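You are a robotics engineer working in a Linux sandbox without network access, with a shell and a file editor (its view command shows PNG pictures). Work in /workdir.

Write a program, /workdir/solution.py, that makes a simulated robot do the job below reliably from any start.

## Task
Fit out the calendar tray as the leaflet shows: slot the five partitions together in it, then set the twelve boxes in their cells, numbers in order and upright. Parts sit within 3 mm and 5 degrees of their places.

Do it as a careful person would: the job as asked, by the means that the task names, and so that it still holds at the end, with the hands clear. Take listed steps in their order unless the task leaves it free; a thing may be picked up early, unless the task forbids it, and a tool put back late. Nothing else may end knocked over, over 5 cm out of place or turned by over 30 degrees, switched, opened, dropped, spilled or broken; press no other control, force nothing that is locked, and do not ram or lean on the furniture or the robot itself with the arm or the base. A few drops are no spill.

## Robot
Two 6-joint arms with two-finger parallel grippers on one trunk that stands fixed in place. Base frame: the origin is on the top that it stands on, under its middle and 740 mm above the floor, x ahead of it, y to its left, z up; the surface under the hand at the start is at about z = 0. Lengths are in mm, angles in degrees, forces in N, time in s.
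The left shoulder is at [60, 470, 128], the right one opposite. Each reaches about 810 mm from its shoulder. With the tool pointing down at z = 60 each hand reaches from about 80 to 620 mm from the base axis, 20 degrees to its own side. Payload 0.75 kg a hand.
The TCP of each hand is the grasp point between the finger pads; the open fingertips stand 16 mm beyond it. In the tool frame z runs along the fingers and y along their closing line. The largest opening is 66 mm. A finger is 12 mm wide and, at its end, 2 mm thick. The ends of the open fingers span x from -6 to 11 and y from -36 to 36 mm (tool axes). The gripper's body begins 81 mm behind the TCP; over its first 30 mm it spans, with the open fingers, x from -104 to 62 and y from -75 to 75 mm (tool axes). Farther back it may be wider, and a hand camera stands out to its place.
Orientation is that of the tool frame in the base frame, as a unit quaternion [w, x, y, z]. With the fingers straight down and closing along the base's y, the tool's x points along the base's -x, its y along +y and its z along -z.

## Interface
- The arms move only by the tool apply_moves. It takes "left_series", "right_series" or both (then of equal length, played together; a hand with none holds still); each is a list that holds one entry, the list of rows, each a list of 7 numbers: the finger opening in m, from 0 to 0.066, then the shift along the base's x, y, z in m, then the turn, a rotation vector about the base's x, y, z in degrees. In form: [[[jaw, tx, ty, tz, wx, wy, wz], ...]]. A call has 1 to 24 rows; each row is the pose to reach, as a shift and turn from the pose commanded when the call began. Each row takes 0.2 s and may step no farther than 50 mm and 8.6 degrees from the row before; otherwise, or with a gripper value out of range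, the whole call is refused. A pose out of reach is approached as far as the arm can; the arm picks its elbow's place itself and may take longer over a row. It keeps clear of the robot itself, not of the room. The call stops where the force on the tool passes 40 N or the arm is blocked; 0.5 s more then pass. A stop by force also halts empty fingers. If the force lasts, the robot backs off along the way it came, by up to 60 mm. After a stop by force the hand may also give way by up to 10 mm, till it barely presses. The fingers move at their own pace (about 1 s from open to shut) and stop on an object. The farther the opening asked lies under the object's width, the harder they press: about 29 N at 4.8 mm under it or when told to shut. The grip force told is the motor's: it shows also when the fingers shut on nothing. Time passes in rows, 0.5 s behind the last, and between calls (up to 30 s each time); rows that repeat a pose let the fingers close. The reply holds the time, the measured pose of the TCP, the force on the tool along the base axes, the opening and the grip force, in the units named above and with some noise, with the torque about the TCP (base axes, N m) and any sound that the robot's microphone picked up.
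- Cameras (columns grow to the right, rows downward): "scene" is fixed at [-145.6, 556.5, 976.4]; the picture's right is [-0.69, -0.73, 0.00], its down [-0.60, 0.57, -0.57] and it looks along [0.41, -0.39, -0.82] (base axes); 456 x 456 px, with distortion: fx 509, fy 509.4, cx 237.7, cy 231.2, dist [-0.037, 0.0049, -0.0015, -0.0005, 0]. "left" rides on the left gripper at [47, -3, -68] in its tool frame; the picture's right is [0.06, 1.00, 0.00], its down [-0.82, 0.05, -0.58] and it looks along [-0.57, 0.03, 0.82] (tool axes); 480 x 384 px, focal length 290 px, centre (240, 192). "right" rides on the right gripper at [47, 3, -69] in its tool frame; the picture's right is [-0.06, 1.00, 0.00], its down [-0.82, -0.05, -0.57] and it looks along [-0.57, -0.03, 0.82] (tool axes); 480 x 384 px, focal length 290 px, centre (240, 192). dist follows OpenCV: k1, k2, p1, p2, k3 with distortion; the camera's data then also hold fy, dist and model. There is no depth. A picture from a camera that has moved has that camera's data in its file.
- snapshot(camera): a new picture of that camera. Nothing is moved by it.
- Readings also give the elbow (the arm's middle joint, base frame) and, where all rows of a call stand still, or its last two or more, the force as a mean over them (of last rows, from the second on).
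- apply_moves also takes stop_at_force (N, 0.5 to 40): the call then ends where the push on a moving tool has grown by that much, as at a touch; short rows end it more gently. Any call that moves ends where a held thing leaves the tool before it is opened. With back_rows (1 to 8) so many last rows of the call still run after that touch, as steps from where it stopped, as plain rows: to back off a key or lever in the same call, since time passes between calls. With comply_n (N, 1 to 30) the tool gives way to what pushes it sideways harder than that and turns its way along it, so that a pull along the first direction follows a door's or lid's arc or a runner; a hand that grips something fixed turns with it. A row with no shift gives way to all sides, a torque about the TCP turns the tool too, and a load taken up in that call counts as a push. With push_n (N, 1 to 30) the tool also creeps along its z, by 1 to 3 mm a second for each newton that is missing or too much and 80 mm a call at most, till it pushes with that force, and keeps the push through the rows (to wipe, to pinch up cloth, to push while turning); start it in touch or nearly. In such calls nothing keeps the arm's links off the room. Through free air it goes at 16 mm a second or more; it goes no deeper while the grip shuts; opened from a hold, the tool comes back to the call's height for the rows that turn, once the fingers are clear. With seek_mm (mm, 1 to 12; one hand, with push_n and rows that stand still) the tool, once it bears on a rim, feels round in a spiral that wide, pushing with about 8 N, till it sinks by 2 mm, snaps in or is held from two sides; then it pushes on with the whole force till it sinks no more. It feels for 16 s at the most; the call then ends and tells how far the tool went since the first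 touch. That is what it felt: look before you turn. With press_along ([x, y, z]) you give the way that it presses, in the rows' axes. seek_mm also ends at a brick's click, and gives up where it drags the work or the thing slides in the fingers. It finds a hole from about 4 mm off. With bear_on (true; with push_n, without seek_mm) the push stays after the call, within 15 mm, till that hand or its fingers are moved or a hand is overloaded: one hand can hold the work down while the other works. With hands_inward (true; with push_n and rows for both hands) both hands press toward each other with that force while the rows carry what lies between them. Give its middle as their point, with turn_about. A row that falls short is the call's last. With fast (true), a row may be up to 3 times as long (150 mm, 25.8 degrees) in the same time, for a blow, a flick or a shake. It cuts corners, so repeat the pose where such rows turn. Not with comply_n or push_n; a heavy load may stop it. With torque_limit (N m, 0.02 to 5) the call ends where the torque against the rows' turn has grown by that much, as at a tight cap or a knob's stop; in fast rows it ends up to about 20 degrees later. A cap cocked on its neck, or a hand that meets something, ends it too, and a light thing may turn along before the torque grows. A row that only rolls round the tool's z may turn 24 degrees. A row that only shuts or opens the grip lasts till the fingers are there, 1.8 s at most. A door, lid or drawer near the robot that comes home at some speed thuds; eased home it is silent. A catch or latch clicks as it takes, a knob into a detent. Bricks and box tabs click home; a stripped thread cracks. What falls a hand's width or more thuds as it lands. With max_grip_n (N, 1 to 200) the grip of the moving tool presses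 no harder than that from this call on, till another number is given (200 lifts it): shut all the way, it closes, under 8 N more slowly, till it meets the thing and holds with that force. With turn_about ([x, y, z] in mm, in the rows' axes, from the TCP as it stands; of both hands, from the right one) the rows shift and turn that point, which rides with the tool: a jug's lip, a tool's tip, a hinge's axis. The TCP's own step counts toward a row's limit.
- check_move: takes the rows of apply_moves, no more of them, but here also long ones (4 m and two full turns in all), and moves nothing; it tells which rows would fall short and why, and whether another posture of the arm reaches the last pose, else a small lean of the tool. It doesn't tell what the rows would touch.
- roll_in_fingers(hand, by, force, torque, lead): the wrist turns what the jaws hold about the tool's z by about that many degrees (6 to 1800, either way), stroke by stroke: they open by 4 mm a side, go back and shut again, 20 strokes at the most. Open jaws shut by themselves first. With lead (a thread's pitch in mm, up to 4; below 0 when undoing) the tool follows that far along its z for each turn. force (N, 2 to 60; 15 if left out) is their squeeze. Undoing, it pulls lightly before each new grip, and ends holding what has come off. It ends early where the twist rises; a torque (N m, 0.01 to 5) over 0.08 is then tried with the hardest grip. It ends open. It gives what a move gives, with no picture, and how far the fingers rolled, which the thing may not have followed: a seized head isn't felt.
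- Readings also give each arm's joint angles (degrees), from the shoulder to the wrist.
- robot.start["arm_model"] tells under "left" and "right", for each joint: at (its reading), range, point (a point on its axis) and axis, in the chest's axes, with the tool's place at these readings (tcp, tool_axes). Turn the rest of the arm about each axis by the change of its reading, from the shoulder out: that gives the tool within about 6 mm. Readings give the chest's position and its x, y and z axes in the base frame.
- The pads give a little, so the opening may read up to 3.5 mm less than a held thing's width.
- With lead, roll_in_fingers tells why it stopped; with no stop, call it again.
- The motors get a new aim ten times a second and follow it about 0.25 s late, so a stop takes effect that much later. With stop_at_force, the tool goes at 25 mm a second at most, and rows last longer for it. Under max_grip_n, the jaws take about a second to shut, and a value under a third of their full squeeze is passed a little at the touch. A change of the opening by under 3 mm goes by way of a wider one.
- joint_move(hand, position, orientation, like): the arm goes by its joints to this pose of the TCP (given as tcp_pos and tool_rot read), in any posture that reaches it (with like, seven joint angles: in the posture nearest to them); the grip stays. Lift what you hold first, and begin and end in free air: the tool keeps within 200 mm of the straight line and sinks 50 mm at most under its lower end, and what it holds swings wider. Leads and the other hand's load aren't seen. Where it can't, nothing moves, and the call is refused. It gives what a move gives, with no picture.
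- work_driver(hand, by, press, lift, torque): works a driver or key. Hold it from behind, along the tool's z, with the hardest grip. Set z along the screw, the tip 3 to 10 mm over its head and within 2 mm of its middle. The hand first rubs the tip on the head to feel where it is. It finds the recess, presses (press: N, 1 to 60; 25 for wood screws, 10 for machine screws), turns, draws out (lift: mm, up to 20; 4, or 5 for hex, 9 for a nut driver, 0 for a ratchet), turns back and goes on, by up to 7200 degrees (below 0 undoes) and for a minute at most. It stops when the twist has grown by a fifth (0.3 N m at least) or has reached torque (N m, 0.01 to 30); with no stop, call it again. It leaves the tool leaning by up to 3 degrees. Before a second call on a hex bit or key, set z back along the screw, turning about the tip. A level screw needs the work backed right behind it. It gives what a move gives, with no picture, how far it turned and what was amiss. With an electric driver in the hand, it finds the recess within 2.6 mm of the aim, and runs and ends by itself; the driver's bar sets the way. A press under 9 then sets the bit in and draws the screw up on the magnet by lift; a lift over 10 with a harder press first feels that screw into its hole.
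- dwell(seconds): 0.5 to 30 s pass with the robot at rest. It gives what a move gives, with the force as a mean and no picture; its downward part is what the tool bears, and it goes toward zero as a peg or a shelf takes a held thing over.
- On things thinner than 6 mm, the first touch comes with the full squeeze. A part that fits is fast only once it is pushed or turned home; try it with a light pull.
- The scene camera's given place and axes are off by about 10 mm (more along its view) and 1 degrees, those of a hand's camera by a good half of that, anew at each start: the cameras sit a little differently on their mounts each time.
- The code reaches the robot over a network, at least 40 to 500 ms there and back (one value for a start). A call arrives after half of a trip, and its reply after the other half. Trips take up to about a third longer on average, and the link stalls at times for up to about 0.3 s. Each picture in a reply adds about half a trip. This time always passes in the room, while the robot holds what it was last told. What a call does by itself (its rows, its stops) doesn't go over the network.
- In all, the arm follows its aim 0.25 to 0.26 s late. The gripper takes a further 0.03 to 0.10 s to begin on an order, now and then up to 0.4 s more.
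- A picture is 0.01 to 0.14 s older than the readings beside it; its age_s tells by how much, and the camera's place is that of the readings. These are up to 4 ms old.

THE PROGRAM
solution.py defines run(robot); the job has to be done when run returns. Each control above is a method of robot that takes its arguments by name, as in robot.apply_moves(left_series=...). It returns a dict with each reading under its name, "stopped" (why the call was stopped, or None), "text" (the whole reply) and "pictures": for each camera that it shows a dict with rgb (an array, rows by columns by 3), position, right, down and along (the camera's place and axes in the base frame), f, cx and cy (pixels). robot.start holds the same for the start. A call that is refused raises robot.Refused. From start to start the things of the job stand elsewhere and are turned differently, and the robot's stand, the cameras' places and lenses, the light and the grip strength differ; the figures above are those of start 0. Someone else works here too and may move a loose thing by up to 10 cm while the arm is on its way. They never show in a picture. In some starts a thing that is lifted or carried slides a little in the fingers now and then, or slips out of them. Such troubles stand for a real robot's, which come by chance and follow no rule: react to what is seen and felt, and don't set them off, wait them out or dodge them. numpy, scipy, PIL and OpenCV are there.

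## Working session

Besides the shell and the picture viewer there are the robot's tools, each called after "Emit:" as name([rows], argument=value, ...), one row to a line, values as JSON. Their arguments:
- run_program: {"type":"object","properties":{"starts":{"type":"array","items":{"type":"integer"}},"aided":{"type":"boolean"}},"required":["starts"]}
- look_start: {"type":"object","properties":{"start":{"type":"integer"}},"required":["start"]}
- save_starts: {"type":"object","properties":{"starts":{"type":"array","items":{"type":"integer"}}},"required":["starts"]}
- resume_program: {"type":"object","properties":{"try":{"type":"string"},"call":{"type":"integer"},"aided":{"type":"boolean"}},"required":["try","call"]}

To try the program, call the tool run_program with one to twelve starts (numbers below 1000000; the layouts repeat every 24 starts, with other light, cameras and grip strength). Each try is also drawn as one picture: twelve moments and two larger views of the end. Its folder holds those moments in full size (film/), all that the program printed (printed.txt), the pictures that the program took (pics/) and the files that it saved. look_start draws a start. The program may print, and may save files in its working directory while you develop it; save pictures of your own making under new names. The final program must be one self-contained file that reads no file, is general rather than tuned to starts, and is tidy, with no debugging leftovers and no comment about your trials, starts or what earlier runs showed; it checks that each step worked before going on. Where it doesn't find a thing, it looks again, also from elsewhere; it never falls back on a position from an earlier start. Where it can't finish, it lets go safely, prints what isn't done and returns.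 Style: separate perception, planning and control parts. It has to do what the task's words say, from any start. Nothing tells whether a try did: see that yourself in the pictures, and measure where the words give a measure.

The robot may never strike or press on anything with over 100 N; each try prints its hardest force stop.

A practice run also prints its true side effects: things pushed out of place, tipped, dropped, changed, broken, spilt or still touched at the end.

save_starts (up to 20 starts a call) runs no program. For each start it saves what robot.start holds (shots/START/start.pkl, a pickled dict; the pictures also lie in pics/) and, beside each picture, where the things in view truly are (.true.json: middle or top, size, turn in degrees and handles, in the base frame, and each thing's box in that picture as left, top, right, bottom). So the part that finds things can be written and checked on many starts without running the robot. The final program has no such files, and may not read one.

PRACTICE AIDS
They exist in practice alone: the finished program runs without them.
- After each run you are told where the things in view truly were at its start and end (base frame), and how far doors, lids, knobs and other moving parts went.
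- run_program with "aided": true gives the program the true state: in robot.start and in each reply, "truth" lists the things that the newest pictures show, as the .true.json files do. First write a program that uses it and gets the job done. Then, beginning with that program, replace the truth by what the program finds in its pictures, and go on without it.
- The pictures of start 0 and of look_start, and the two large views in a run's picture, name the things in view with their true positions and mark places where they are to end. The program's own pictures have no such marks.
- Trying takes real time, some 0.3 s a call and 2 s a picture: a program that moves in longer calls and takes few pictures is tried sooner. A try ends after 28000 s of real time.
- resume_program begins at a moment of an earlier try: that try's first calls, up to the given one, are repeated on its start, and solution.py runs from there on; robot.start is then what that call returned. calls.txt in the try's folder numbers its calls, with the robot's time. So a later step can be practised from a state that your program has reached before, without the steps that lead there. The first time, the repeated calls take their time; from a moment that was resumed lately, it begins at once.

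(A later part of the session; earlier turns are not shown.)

Emit:
resume_program(try="030_start204", call=925, aided=true)

```text
start 204: the program ran to its end; ended at 2379 s after 158 calls; force stops 0; side effects: none; picture: runs/031_start204/film.png
truly, at the start (base frame, mm): long partition middle [479.0, 295.0, 21.0], turned -91.0 degrees; long partition middle [515.0, 294.0, 21.0], turned -91.0 degrees; short partition middle [399.0, -335.0, 21.0], turned -66.0 degrees; short partition middle [431.0, -320.0, 21.0], turned -66.0 degrees; short partition middle [464.0, -306.0, 21.0], turned -66.0 degrees; number one box middle [461.0, -485.0, 26.0], turned 45.0 degrees; number two box middle [343.0, 416.0, 26.0], turned 89.0 degrees; number three box middle [201.0, -334.0, 26.0], turned 26.0 degrees; number four box middle [315.0, -511.0, 26.0], turned -37.0 degrees; number five box middle [475.0, -29.0, 26.0], turned 6.0 degrees; number six box middle [83.0, -164.0, 26.0], turned -76.0 degrees; number seven box middle [110.0, 136.0, 26.0], turned -46.0 degrees; number eight box middle [191.0, 204.0, 26.0], turned -113.0 degrees; number nine box middle [127.0, -30.0, 26.0], turned 41.0 degrees; number ten box middle [336.0, 186.0, 26.0], turned -59.0 degrees; number eleven box middle [308.0, -300.0, 26.0], turned 10.0 degrees
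truly, at the end (base frame, mm): long partition middle [348.0, -29.0, 26.0], turned 90.0 degrees; long partition middle [302.0, -29.0, 26.0], turned 90.0 degrees; short partition middle [325.0, -88.0, 26.0], turned 180.0 degrees; short partition middle [325.0, -30.0, 26.0], turned 180.0 degrees; short partition middle [325.0, 30.0, 26.0], turned 180.0 degrees; number one box middle [375.0, 54.0, 36.0], turned -90.0 degrees; number two box middle [375.0, 1.0, 36.0], turned -90.0 degrees; number three box middle [374.0, -58.0, 36.0], turned -90.0 degrees; number four box middle [374.0, -113.0, 36.0], turned -90.0 degrees; number five box middle [326.0, 54.0, 36.0], turned -90.0 degrees; number six box middle [326.0, 1.0, 36.0], turned -90.0 degrees; number seven box middle [326.0, -59.0, 36.0], turned -90.0 degrees; number eight box middle [325.0, -113.0, 36.0], turned -90.0 degrees; number nine box middle [274.0, 55.0, 36.0], turned -90.0 degrees; number ten box middle [275.0, -1.0, 36.0], turned -89.0 degrees; number eleven box middle [274.0, -59.0, 36.0], turned -90.0 degrees
box 10: no hand can take it to its place
The tray is fitted out.
free 0 calls 1083 cpu 45 {'B0+': 1, 'insp8': 1, 'search': 4}
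```

```bash
cd /workdir && cat src/d_find.py src/d_find2.py src/e_world.py
```

```text
# =====================================================================================
# Perception: finding the fingers, the tray and the parts
# =====================================================================================

MAP_CORNER, MAP_STEP, MAP_SIZE = np.array([-40.0, -720.0]), 2.0, (380, 720)
LOOKS_LIKE = {GREY: (GREY, WHITE), WHITE: (GREY, WHITE), RED: (RED,), GREEN: (GREEN,), BLUE: (BLUE,)}


class Part(Frame):
    """A partition or a box."""

    def __init__(self, kind, placed):
        super().__init__(placed, kind.shape)
        self.kind, self.seat = kind, None
        self.merit = self.agreement = 0.0

    @property
    def is_box(self):
        return self.kind.is_box

    @property
    def middle(self):
        return apply(self.pose, (0, 0, self.kind.size[2] / 2))

    @property
    def has_fallen(self):
        """Whether it is a loose box that doesn't stand upright on the table."""
        return self.is_box and not self.seat and (tilt_of(self.pose) > 8 or self.pose[2, 3] > 7)


def locate_camera(views, nominal):
    """Where a camera sits in the tool's frame, from the open fingers' outline in its views."""
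    blend = dict(views[0].picture, rgb=np.mean([view.rgb for view in views], 0).astype(np.uint8))
    fingers, results = Frame(np.eye(4), finger_shape(WIDEST)), []
    for ahead in range(-18, 19, 6):
        camera = Frame(nudged(nominal, (0, 0, ahead, 0, 0, 0)))
        sights = [(View(blend, camera, np.eye(4)), fingers, [fingers])]
        Fit(sights, [Prior(camera, camera.pose, spread(3.5, 3.5, 3, 0.3, 0.3, 0.3))]).run(45)
        fit = Fit(sights, [Prior(camera, nominal, spread(3.5, 3.5, 7, 0.3, 0.3, 0.3))]).run(4)
        results.append((fit.agreement(fingers)[0], camera.pose))
    return max(results, key=lambda result: result[0])[1]


def table_tint(views):
    """A camera's brightness and colour cast, from the wood in the part of its pictures under it."""
    features = np.concatenate([colour_features(cv2.blur(view.rgb, (3, 3))[:160:4, ::4]).reshape(-1, 3)
                               for view in views])
    woody = np.abs(features[:, 1] - np.percentile(features[:, 1], 65)) < 0.1
    return np.median(features[woody], axis=0) - MATERIALS[WOOD]


def from_above(view, values, height):
    """A picture's values laid out on the map of the table at a height; zero where it doesn't show."""
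    lens = np.array([[view.focal, 0, view.centre[0]], [0, view.focal, view.centre[1]], [0, 0, 1]])
    plane = np.array([[MAP_STEP, 0, MAP_CORNER[0]], [0, MAP_STEP, MAP_CORNER[1]], [0, 0, height], [0, 0, 1]])
    laid = cv2.warpPerspective(np.float32(values * (view.covered == 0)), lens @ inverse(view.camera)[:3] @ plane,
                               MAP_SIZE, flags=cv2.INTER_LINEAR | cv2.WARP_INVERSE_MAP)
    near = np.zeros_like(laid)
    under = np.rint((view.camera[:2, 3] - MAP_CORNER) / MAP_STEP).astype(int)
    cv2.circle(near, under.tolist(), int(1.5 * view.camera[2, 3] / MAP_STEP), 1, -1)
    return laid * near


def footprints(view, colour, heights, closing=1):
    """The map's places over which a colour shows at all these heights."""
    shown = np.isin(view.materials, LOOKS_LIKE[colour])
    disc = cv2.getStructuringElement(cv2.MORPH_ELLIPSE, (closing, closing))
    layers = [cv2.morphologyEx(from_above(view, shown, height), cv2.MORPH_CLOSE, disc) for height in heights]
    return np.uint8(np.min(layers, axis=0) > (0.3 if colour == GREY else 0.7))


def spot_tray(view):
    """The dark rectangle in a view that is most like the tray: its rating and pose."""
    evidence = np.select([view.materials == BLACK, view.materials == WOOD, view.materials == CREAM], [1, -1, 0], 0.2)
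    laid = cv2.resize(from_above(view, evidence, RIM), None, fx=0.5, fy=0.5, interpolation=cv2.INTER_AREA)
    cells = np.moveaxis(np.mgrid[-44:45, -44:45][::-1], 0, -1) * 2 * MAP_STEP
    results = []
    for yaw in range(-180, 0, 6):
        beyond = np.max(np.abs(cells @ rotation((0, 0, yaw))[:2, :2]) - INSIDE / 2 - CARD, axis=-1)
        inside, around = beyond < 0, (beyond > 10) & (beyond < 35)
        pattern = np.float32(inside / inside.sum() - around / around.sum())
        _, rating, _, place = cv2.minMaxLoc(cv2.filter2D(laid, -1, pattern, borderType=cv2.BORDER_CONSTANT))
        results.append((rating, flat_pose(*(MAP_CORNER + (2 * np.array(place) + 0.5) * MAP_STEP), 0, yaw)))
    return max(results, key=lambda result: result[0])


def spot_boxes(view):
    """For each patch of a box's colour and size, the parts that it may be."""
    for colour, closing in itertools.product((RED, GREEN, BLUE, WHITE), (9, 3)):
        patches = footprints(view, colour, (BOX_HEIGHT - 1, BOX_HEIGHT / 2), closing)
        patches = cv2.morphologyEx(patches, cv2.MORPH_OPEN, np.ones((3, 3)))
        for outline in cv2.findContours(patches, cv2.RETR_EXTERNAL, cv2.CHAIN_APPROX_SIMPLE)[0]:
            centre, sides, yaw = cv2.minAreaRect(outline)
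            if 26 < MAP_STEP * min(sides) and MAP_STEP * max(sides) < 72:
                x, y = MAP_CORNER + MAP_STEP * np.array(centre)
                yield [Part(kind, flat_pose(x, y, 0, yaw + turn))
                       for kind in BOXES if kind.colour == colour for turn in (0, 90)]


def spot_partitions(view):
    """For each thin grey line, the partitions that it may be: either kind, from either end."""
    lines = footprints(view, GREY, RACK_FLOOR + np.array([14, 22, 30]))
    lines *= 1 - cv2.dilate(cv2.morphologyEx(lines, cv2.MORPH_OPEN, np.ones((9, 9))), np.ones((5, 5)))
    found = cv2.HoughLinesP(lines, 1, RAD, 40, minLineLength=100 / MAP_STEP, maxLineGap=14 / MAP_STEP)
    points = MAP_CORNER + MAP_STEP * np.argwhere(lines)[:, ::-1]
    ends = MAP_CORNER + MAP_STEP * np.reshape([] if found is None else found, (-1, 2, 2))
    for a, b in sorted(ends, key=lambda pair: -np.linalg.norm(pair[1] - pair[0])):
        direction = unit(b - a)
        along, across = ((points - (a + b) / 2) @ np.c_[direction, direction[::-1] * (1, -1)]).T
        on_line = (np.abs(across) < 7) & (np.abs(along) < 170)
        if on_line.sum() > 40:
            own, points = points[on_line], points[~on_line]
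            centre, direction = own.mean(0), np.linalg.eigh(np.cov(own.T))[1][:, 1]
            first, last = np.percentile((own - centre) @ direction, (0.5, 99.5))
            yaw = math.degrees(math.atan2(direction[1], direction[0]))
            yield [Part(kind, flat_pose(*(centre + direction * middle), RACK_FLOOR, yaw)) for kind in (LONG, SHORT)
                   for middle in (first + kind.size[0] / 2, last - kind.size[0] / 2)]


def seen_materials(view, part, scene):
    """The picture's materials where the model shows the part's body, and its knob; and mm^2 a sample."""
    corners = view.project(apply(part.pose, np.concatenate([solid.corners for solid in part.shape])))[0]
    low, high = corners.min(0).clip(0, 1000).astype(int), corners.max(0).clip(0, 1000).astype(int)
    step = max(1, round(math.sqrt(np.prod(high - low) / 4000)))
    pixels = np.mgrid[low[0]:high[0] + 1:step, low[1]:high[1] + 1:step].reshape(2, -1).T
    pixels = pixels[view.shows(pixels)]
    hits, seen = cast_rays(view, pixels, scene), view.materials[pixels[:, 1], pixels[:, 0]]
    own = hits.body == scene.index(part)
    return (seen[own & (hits.material != WOOD)], seen[own & (hits.material == WOOD)],
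            (step * view.project(part.middle)[1] / view.focal) ** 2)


def rate_part(view, part, scene, fit):
    """The merit is the area that the part explains, as far as its outline and its knob are confirmed."""
    body, knob, sample = seen_materials(view, part, scene)
    part.agreement, outline = fit.agreement(part, view)
    area = sample * (np.isin(body, LOOKS_LIKE[part.kind.colour]).sum() - np.sum(body == WOOD))
    knobbed = np.isin(knob, (WOOD, CREAM)).sum() / max(len(knob), 1) if part.is_box else 1
    part.merit = area * part.agreement ** 2 * min(1, knobbed / 0.9) ** 2 if outline > 15 else 0


def fit_part(view, part, others, leeway):
    """Fits a part that may have been shifted over the table by `leeway` mm, and rates the result."""
    scene = [part, *others]
    along, yaw = (leeway, leeway) if part.is_box else (1.5 * leeway, leeway / 3)
    reach = 2.5 * leeway * view.focal / max(view.project(part.middle)[1], 60)
    transfer = step_transfer(inverse(flat_pose(*part.pose[:3, 3], yaw_of(part.pose))) @ part.pose)
    shifting = transfer @ spread(along, leeway, 2, 0.5, 0.5, yaw) @ transfer.T
    fit = Fit([(view, part, scene)], [Prior(part, part.pose, shifting)])
    rate_part(view, part, scene, fit.run(min(max(reach, 4), 40)))
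    return part


def lookalikes(part):
    """The parts of this one's colour, in the ways that they could stand in its place."""
    if part.is_box:
        return [Part(kind, part.pose @ flat_pose(0, 0, 0, turn))
                for kind in BOXES if kind.colour == part.kind.colour for turn in (0, 90)]
    return [Part(kind, part.pose @ pose((along, 0, 0))) for kind in (LONG, SHORT) for along in (0, -15, 15, -30, 30)]


def identify(view, options, others):
    """The part that explains the picture best, among the options and those near the best of them."""
    rated = []
    for _ in range(2):
        fitted = [fit_part(view, part, others, leeway=4) for part in options]
        turned = [Part(part.kind, part.pose @ flat_pose(0, 0, 0, 180))
                  for part in fitted if part.is_box and part.agreement > 0.4]
        rated += fitted + [fit_part(view, part, others, leeway=0.5) for part in turned]
        best = max(rated, key=lambda part: part.merit)
        if not 0.4 < best.agreement < 0.93:
            break
        options = lookalikes(best)
    return best


def shown_share(view, part):
    """The share of a part's extent that lies in the picture and beside the fingers."""
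    grid = np.mgrid[-0.5:0.5:5j, -0.5:0.5:3j, 0:1:2j].reshape(3, -1).T * part.kind.size
    pixels, depth = view.project(apply(part.pose, grid))
    return np.mean(view.shows(pixels) & (depth > 20))


def overlap(a, b):
    """Whether two standing parts would be in each other's place."""
    outlines = [(part.pose[:2, 3].tolist(), (part.kind.size[:2] + (-8, -8 if part.is_box else 8)).tolist(),
                 yaw_of(part.pose)) for part in (a, b)]
    return cv2.rotatedRectangleIntersection(*outlines)[0] != cv2.INTERSECT_NONE


def foot_heights(part, target):
    """How high the corners of a part's foot stand over its place."""
    foot = rectangle(*np.outer(part.kind.size[:2], (-0.5, 0.5)), 0)
    return apply(inverse(target) @ part.pose, foot)[:, 2]


def has_entered(part, target):
    """Whether a part's whole foot is past the edges on which it could catch."""
    miss = step_between(target, part.pose)
    return (foot_heights(part, target).max() < CARD_HEIGHT - (5 if part.is_box else 3)
            and np.linalg.norm(miss[:2]) < 4 and np.linalg.norm(miss[3:]) < 25)


def sits_at(part, target):
    miss = step_between(target, part.pose)
    return (np.linalg.norm(miss[:2]) < 2.8 and abs(miss[5]) < 4
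            and foot_heights(part, target).max() < (5 if part.is_box else 4) and miss[2] < 3)


def credible(part):
    return part.agreement > 0.55 and part.merit > (600 if part.is_box else 200)


def clearness(view, options):
    """Rates how wholly and from how near a view shows what may be any of these parts."""
    distance = np.linalg.norm(options[0].middle - view.camera[:3, 3])
    return min(shown_share(view, part) for part in options) - distance / 1500


def over_tray(point, tray):
    return np.all(np.abs(apply(inverse(tray.pose), point)[:2]) < INSIDE / 2 + 6 * CARD)


def find_parts(views, known, tray):
    """The parts that the views show standing on the table besides the known ones, each from its best view."""
    sightings = [(view, options) for view in views for options in (*spot_boxes(view), *spot_partitions(view))]
    found = []
    for view, options in sorted(sightings, key=lambda sighting: -clearness(*sighting)):
        if not over_tray(options[-1].middle, tray) and not any(overlap(options[-1], other) for other in known + found):
            part = identify(view, options, [tray, *known, *found])
            if credible(part) and not any(overlap(part, other) for other in known + found):
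                found.append(part)
    return found

# =====================================================================================
# Perception: finding a box that has fallen, however it lies
# =====================================================================================

class Evidence:
    """How far each pixel of a view speaks for a thing of this colour that the scene doesn't hold."""

    def __init__(self, view, colour, scene):
        size = view.covered.shape
        hits = cast_rays(view, np.indices(size)[::-1].reshape(2, -1).T, scene)
        known = np.isin(hits.material, (*LOOKS_LIKE[colour], UNKNOWN)).reshape(size)
        self.view, self.depth = view, hits.depth.reshape(size)
        self.value = np.where(np.isin(view.materials, LOOKS_LIKE[colour]), np.where(known, 0.1, 1), -1)

    def at(self, points):
        """The values at points of the base frame; zero where they are hidden."""
        pixels, depth = self.view.project(points)
        u, v = np.moveaxis(np.rint(pixels).clip(0, np.array(self.value.shape[::-1]) - 1).astype(int), -1, 0)
        return self.value[v, u] * (self.view.shows(pixels) & (depth < self.depth[v, u] + 3))


def spot_strays(evidences):
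    """The places, the likeliest first, where the views show about a box's bulk of unexplained colour."""
    heights = (22, 42, 62)
    totals = [sum(from_above(each.view, each.value, height) for each in evidences) for height in heights]
    ratings = np.array([cv2.blur(total, (13, 13)) - 1.5 * cv2.blur(total.clip(0), (55, 55)) for total in totals])
    while ratings.max() > 0.2:
        level, row, column = np.unravel_index(ratings.argmax(), ratings.shape)
        ratings[:, max(row - 25, 0):row + 25, max(column - 25, 0):column + 25] = 0
        yield np.r_[MAP_CORNER + MAP_STEP * np.array([column, row]), heights[level]]


def fit_bulk(evidences, size, near, rng, count=2000):
    """The pose, about its middle, of the block that explains most of the evidence near a point."""
    face = np.mgrid[0.5:0.5:1j, -0.42:0.42:4j, -0.42:0.42:4j].reshape(3, -1).T
    points = np.concatenate([side * np.roll(face, axis, 1) for axis in range(3) for side in (-1, 1)])
    normals, points = 2 * points * (np.abs(points) == 0.5) / size, points * size
    turns, centres = Rotation.random(count, rng), near + rng.normal(0, (6, 6, 12), (count, 3))
    for unrest in np.geomspace(1, 0.1, 20):
        turns = Rotation.from_rotvec(rng.normal(0, 12 * unrest, (count, 3)), degrees=True) * turns
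        centres = centres + rng.normal(0, 5 * unrest, (count, 3))
        axes = turns.as_matrix().transpose(0, 2, 1)
        placed, outward = centres[:, None] + points @ axes, normals @ axes
        scores = -0.05 * np.sum(placed[..., 2] < -2, axis=1)
        for evidence in evidences:
            facing = outward @ unit(evidence.view.camera[:3, 3] - near)
            scores += np.sum(facing.clip(0) * evidence.at(placed), axis=1)
        best = np.argsort(-scores)[:count // 20].repeat(20)
        turns, centres = turns[best], centres[best]
    return pose(centres[0], turns[0].as_matrix())


def fit_fallen(views, part, others):
    """Fits a box in all its ways to move, and rates it by the area that it explains."""
    scene, carriers = [part, *others], [view.carrier.pose for view in views]
    priors = [Prior(part, part.pose, spread(4, 4, 4, 8, 8, 8)),
              *(Prior(view.carrier, view.carrier.pose, spread(1, 1, 1, 0.1, 0.1, 0.1)) for view in views)]
    part.agreement, outline = Fit([(view, part, scene) for view in views], priors).run(18).agreement(part)
    for view, carrier in zip(views, carriers):
        body, knob, sample = seen_materials(view, part, scene)
        wrong = 1.5 * np.sum(body == WOOD) + 2 * np.isin(knob, (WOOD, CREAM), invert=True).sum()
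        area = sample * (np.isin(body, LOOKS_LIKE[part.kind.colour]).sum() - wrong)
        part.merit += area * part.agreement ** 2 * (outline > 40)
        view.carrier.pose = carrier
    return part


def identify_fallen(evidences, kind, near, others):
    """The box near a point, turned in the way that explains the views best."""
    views, centre = [each.view for each in evidences], pose((0, 0, BOX_HEIGHT / 2))
    rng, best = np.random.default_rng(0), None
    for attempt in range(4):
        bulk = best.pose @ centre if attempt % 2 else fit_bulk(evidences, kind.size, near, rng)
        rated = [fit_fallen(views, Part(kind, bulk @ pose(turn=turn) @ inverse(centre)), others)
                 for turn in Rotation.create_group("O").as_matrix()]
        best = max([*rated, best or rated[0]], key=lambda part: part.merit)
        near = best.middle
        if best.agreement > 0.8:
            break
    return best


# =====================================================================================
# Perception: what is known of the table
# =====================================================================================

class World:
    """The tray, the leaflet, the parts and the hands, as the pictures so far have shown them."""

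    def __init__(self, arms):
        self.arms = arms
        self.calibration = Calibration({arm.side: arm.kinematics for arm in arms})
        self.tray, self.leaflet, self.parts, self.racks = self.calibration.tray, None, [], []
        self.last_seen = {}

    def hand(self, arm):
        return self.calibration.hand(arm.side, arm.joints)

    def place_of(self, seat):
        return self.tray.pose @ seat.pose

    def free_seats(self, kinds=KINDS):
        return [seat for seat in SEATS if seat.kind in kinds and all(part.seat is not seat for part in self.parts)]

    def loose(self):
        return [part for part in self.parts if not part.seat]

    def bodies(self):
        return [self.tray, *self.parts]

    def surroundings(self):
        """The leaflet, the wall behind it, the robot's mast and the arms' bases."""
        posts = [((0, 0), 24, 900), ((0, 0), 42, 100), *((arm.kinematics.shoulder, 60, 160) for arm in self.arms)]
        fixed = [Frame(np.eye(4), [block((at[0] - half, at[0] + half), (at[1] - half, at[1] + half), (0, top), UNKNOWN)
                                   for at, half, top in posts])]
        if self.leaflet:
            foot = flat_pose(*self.leaflet.pose[:2, 3], 0, yaw_of(self.leaflet.pose))
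            fixed += [Frame(self.leaflet.pose, [block((-210, 210), (0, 150), (0, 297), UNKNOWN)]),
                      Frame(foot, [block((-900, 900), (205, 500), (0, 900), UNKNOWN)])]
        return fixed

    def bare_spots(self, part):
        """Places before and behind the tray with room for a box."""
        obstacles = Obstacles(self.others(part) + self.surroundings() + self.racks)
        spots = apply(self.tray.pose, [(x, y, 10) for x in range(-200, 201, 25) for y in (-190, -165, -140, 140, 160)])
        return [spot[:2] for spot in spots if obstacles.distance(spot[None]) > 44]

    def view(self, arm, picture):
        """A hand's picture, without what the hands hide."""
        view = View(picture, Frame(self.hand(arm)), arm.mount, arm.tint)
        view.side, view.joints = arm.side, arm.joints
        view.cover_fingers(arm.opening)
        for other in self.arms:
            if other is not arm and view.project(self.hand(other)[:3, 3])[1] > 150:
                view.cover(self.hand(other), finger_shape(other.opening), 4)
        return view

    def refresh(self, views):
        for view in views:
            view.carrier.pose = self.calibration.hand(view.side, view.joints)

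    def fittings(self):
        """The tray and the partitions in it: what the hands are measured against."""
        return [self.tray, *(part for part in self.parts if part.seat and not part.is_box)]

    def calibrate(self, view):
        """Learns from a view of the tray where the hand is; tells whether the view confirmed the tray."""
        fit = Fit([(view, body, self.bodies()) for body in self.fittings()], [self.calibration.expect(view)]).run(45)
        agreement, outline = fit.agreement(self.tray)
        if agreement > 0.7 and outline > 60:
            self.calibration.learn(view, fit)
        self.refresh([view])
        return agreement > 0.7 and outline > 60

    def find_tray(self, views):
        spotted = sorted(((*spot_tray(view), view) for view in views), key=lambda spot: -spot[0])
        for index, (_, self.tray.pose, view) in enumerate(spotted[:6]):
            if self.calibrate(view):
                for rating, _, other in spotted[index + 1:]:
                    if rating > 0.8:
                        self.calibrate(other)
                return True
        return False

    def find_leaflet(self, views):
        leaflet = Frame(self.tray.pose @ pose((0, 205, 4), rotation((-30, 0, 0))), LEAFLET)
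        prior = Prior(leaflet, leaflet.pose, spread(15, 15, 1, 2, 0.2, 3))
        Fit([(view, leaflet, [leaflet, *self.bodies()]) for view in views], [prior]).run(40)
        self.leaflet = leaflet

    def note_racks(self):
        """The racks lie under the partitions as these stand at first."""
        self.racks = [Frame(part.pose, [block(part.kind.size[0] * np.array([-0.4, 0.4]), (-38, 38),
                                              (-RACK_FLOOR, RACK_HEIGHT - RACK_FLOOR), UNKNOWN)])
                      for part in self.parts if not part.is_box]

    def others(self, part):
        return [body for body in self.bodies() if body is not part]

    def refine(self, view, part):
        """Fits a loose part where it is believed to be; tells whether it is there."""
        for leeway in (3, 7):
            trial = fit_part(view, Part(part.kind, part.pose), self.others(part), leeway)
            if trial.agreement > (0.55 if part.has_fallen else 0.7 if part.is_box else 0.6):
                part.pose = trial.pose
                return True
        return False

    def recognise(self, view, part):
        """Finds out anew what a loose part is and how it stands; if it is gone, what else the view shows."""
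        best = fit_part(view, identify(view, lookalikes(part), self.others(part)), self.others(part), leeway=2)
        if best.agreement < 0.7 or not credible(best):
            self.update([view], doubted=part)
            return False
        part.kind, part.shape, part.pose = best.kind, best.shape, best.pose
        return True

    def forget(self, part, near):
        self.parts.remove(part)
        self.last_seen[part.kind] = np.array([*near[:2], 30])

    def update(self, views, doubted=None):
        """Forgets the loose parts that aren't where the views should show them, and finds those not known."""
        for part in self.loose():
            clear = [view for view in views if clearness(view, [part]) > 0.7]
            if part is doubted or clear and not any(self.refine(view, part) for view in clear):
                self.forget(part, part.middle)
        fixed = Obstacles(self.surroundings())
        self.parts += [part for part in find_parts(views, self.parts, self.tray) if fixed.distance(part.middle[None]) > 12]

    def evidences(self, views, kind):
        return [Evidence(view, kind.colour, self.bodies() + self.surroundings()) for view in views]

    def add_fallen(self, views, kind, near):
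        """The box of this kind that the views show lying near a point; None if they show none."""
        part = identify_fallen(self.evidences(views, kind), kind, near, self.bodies())
        if not credible(part):
            return None
        self.parts.append(part)
        return part

    def _fit_load(self, arm, views, leeway, swing):
        """Fits the hands to the tray and the load to its hand, in which it may have swung, and slid by `leeway` mm."""
        part, scene = arm.load, self.bodies()
        priors = [self.calibration.expect(view) for view in views]
        held = turned_about(PINCH, (0, swing, 0)) @ inverse(arm.grip)
        part.pose = views[0].carrier.pose @ held
        sliding = (spread(leeway, 0.4, leeway, 0.5 * leeway, 2 * leeway, 2 * leeway) if part.is_box
                   else spread(leeway, 0.3, leeway, 0.5, leeway, 0.3))
        transfer = step_transfer(pose(-PINCH) @ held)
        priors.append(Prior(part, held, transfer @ sliding @ transfer.T, views[0].carrier))
        fit = Fit([(view, body, scene) for view in views for body in (part, *self.fittings())], priors)
        return fit.run(min(8 * leeway, 45))

    def _fit_seated(self, part, views, leeway):
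        """Fits the hands to the tray and a part to its place there, over which it may stand by `leeway` mm."""
        priors = [self.calibration.expect(view) for view in views]
        tilts = np.minimum(leeway / (RAD * part.kind.size[1::-1]), 4 if part.is_box else (0.7, 4))
        priors.append(Prior(part, part.pose, spread(1, 1, leeway, *tilts, 2 if part.is_box else 0.3)))
        sights = [(view, body, self.bodies()) for view in views for body in dict.fromkeys((part, *self.fittings()))]
        return Fit(sights, priors).run(min(8 * leeway, 45))

    def measure_seated(self, part, views):
        """Measures a part that has been let go in the tray; tells whether the views showed it there."""
        last = part.pose
        for part.pose, leeway in ((self.place_of(part.seat), 2), (last, 6)):
            fit = self._fit_seated(part, views, leeway)
            if fit.agreement(part)[0] > 0.65 and fit.confirms(part, self.tray):
                return True
        part.pose = last
        return False

    def track(self, arm, views):
        """Measures the hands and the load, the holding hand's view first; tells whether the views agreed."""
        for leeway, swing in ((3, 0), (7, 0), (7, 15), (7, -15)):
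            fit = self._fit_load(arm, views, leeway, swing)
            if fit.confirms(arm.load, self.tray):
                for view in views:
                    self.calibration.learn(view, fit)
                arm.grip = inverse(arm.load.pose) @ self.hand(arm)
                return True
        arm.load.pose = self.hand(arm) @ inverse(arm.grip)
        return False
```

```bash
cd /workdir && grep -v "^   \[.* at \[" runs/031_start204/dev.txt | cut -c1-220 | head -50
```

```text
  [925] SEARCH box 10 [271.21  -3.06  30.  ]
  [939] update: gone [] new []
  [949] FALLEN box 10 near [280.  12.  22.] 4 views -> True [275.32   3.28  57.23] tilt 121 agree 0.81 merit 7669 true ([273, -4, 53], -5.0, 120) cpu 13.4
  [949] RIGHTING False cpu 1.4
[949] TROUBLE box 10 no hand can take it to its place
  [949] SEARCH box 10 [275.32   3.28  30.  ]
  [959] update: gone [] new []
  [971] FALLEN box 10 near [278.  -2.  22.] 4 views -> True [274.7    4.    59.45] tilt 120 agree 0.82 merit 7666 true ([273, -4, 53], -5.0, 120) cpu 5.6
  [971] RIGHTING True cpu 0.1
== [971] box 10 left from [283.18  16.57] -4 to [174.63  86.88] table grip [-21.82  -1.51  17.5 ] w 35.0 lean 30 tilt 120 -> 90
  [975] refine box 10 True [-1.03  3.79 -1.24 -0.76 -0.75  0.83]
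  [993] SEARCH box 10 [174.63  86.88  30.  ]
  [1002] update: gone [] new []
  [1013] FALLEN box 10 near [150.  48.  42.] 4 views -> True [159.24  53.66  24.42] tilt 92 agree 0.82 merit 7448 true ([165, 45, 24], 32.0, 90) cpu 6.5
  [1013] RIGHTING True cpu 0.1
== [1013] box 10 left from [150.02  68.52] 32 to [191.02 101.1 ] table grip [ 0.    9.29 19.4 ] w 54.0 lean 32 tilt 92 -> 30
  [1015] refine box 10 True [ 0.56 -2.22 -1.72  0.15  0.75  1.2 ]
  [1035] SEARCH box 10 [191.02 101.1   30.  ]
  [1045] update: gone [] new [('box 10', 195, 103, -60, 0.98)]
  [1047] recognise box 10 -> box 10 True [ 0.16  1.76 -0.74  0.08 -0.54 -0.01]
== [1047] box 10 left from [196.65 103.29] -60 to [273.2   1. ] seat grip [-1.29  5.45 52.  ] w 14.0 lean 5 tilt 1 -> 0
  [1050] refine box 10 True [-1.02 -2.06  0.45 -0.36  1.02  0.27]
  [1063] follow 3.0 [  0.84  91.48   0.97 102.93   0.71  45.14   0.97 127.15] slid [ 1.05 -1.52  1.38  0.68 -1.49  0.13] rel [ 2.39  0.97 60.74  5.31 -6.14 -0.16]
  [1074] seated box 10 2 [  0.88  64.94   0.95 139.63   0.7    8.61   1.   123.48] rel [ 0.29  0.53 -1.37  0.96  1.42  0.33] sits True
== [1074] INSPECT
  [1082] seated box 4 2 [  0.5    3.2    0.88 172.55   0.96  16.64   0.94 193.54] rel [ 0.38  0.41  0.4   0.65 -0.9   0.57] sits True
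  [1082] seated box 11 2 [  0.94  11.7    0.88 172.56   0.96  26.04   0.93 190.5 ] rel [0.29 0.38 0.18 0.88 0.02 0.3 ] sits True
  [1082] seated box 2 2 [  1.     2.29   0.89 172.56   1.     3.77   0.94 190.54] rel [-0.17  0.28  0.25 -0.16 -0.3   0.42] sits True
  [1082] seated box 12 2 [  1.     2.92   0.88 172.56   0.8   44.54   0.94 190.54] rel [-0.44  0.68  0.82  0.1   0.07 -0.03] sits True
  [1082] seated box 1 2 [  1.    15.75   0.88 172.55   0.75   3.2    0.94 190.54] rel [ 0.08  0.29  0.23 -0.26  0.08  0.58] sits True
  [1082] seated box 7 2 [  1.     3.07   0.89 172.55   0.71  13.26   0.94 190.55] rel [ 0.09  0.14 -0.26 -0.96  0.33  0.1 ] sits True
  [1082] seated box 3 2 [  1.     3.72   0.89 172.56   0.28   2.51   0.94 191.47] rel [-0.14 -0.02  0.1   0.5  -0.19  0.06] sits True
  [1082] seated box 5 2 [  0.96  13.77   0.89 172.56   1.     3.1    0.95 191.51] rel [ 0.52  0.47 -0.05 -0.28 -0.62 -0.09] sits True
  [1082] seated box 6 2 [  0.93  13.18   0.89 172.56   1.     4.58   0.94 190.54] rel [-0.21  0.62 -0.5  -0.57 -0.43 -0.13] sits True
  [1082] seated box 8 2 [  1.     6.06   0.88 173.53   0.81  22.44   0.94 189.64] rel [-0.   -0.29  0.22  0.1  -0.38  0.06] sits True
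  [1082] seated box 9 2 [  0.96  48.11   0.89 171.56   1.     5.23   0.94 190.54] rel [ 0.19  1.17 -0.03  2.34 -1.22  0.55] sits True
  [1082] seated box 10 2 [  0.87  16.6    0.89 171.69   0.97  25.79   0.94 190.55] rel [ 1.51 -0.44 -0.37 -1.51 -0.47  1.28] sits True
```

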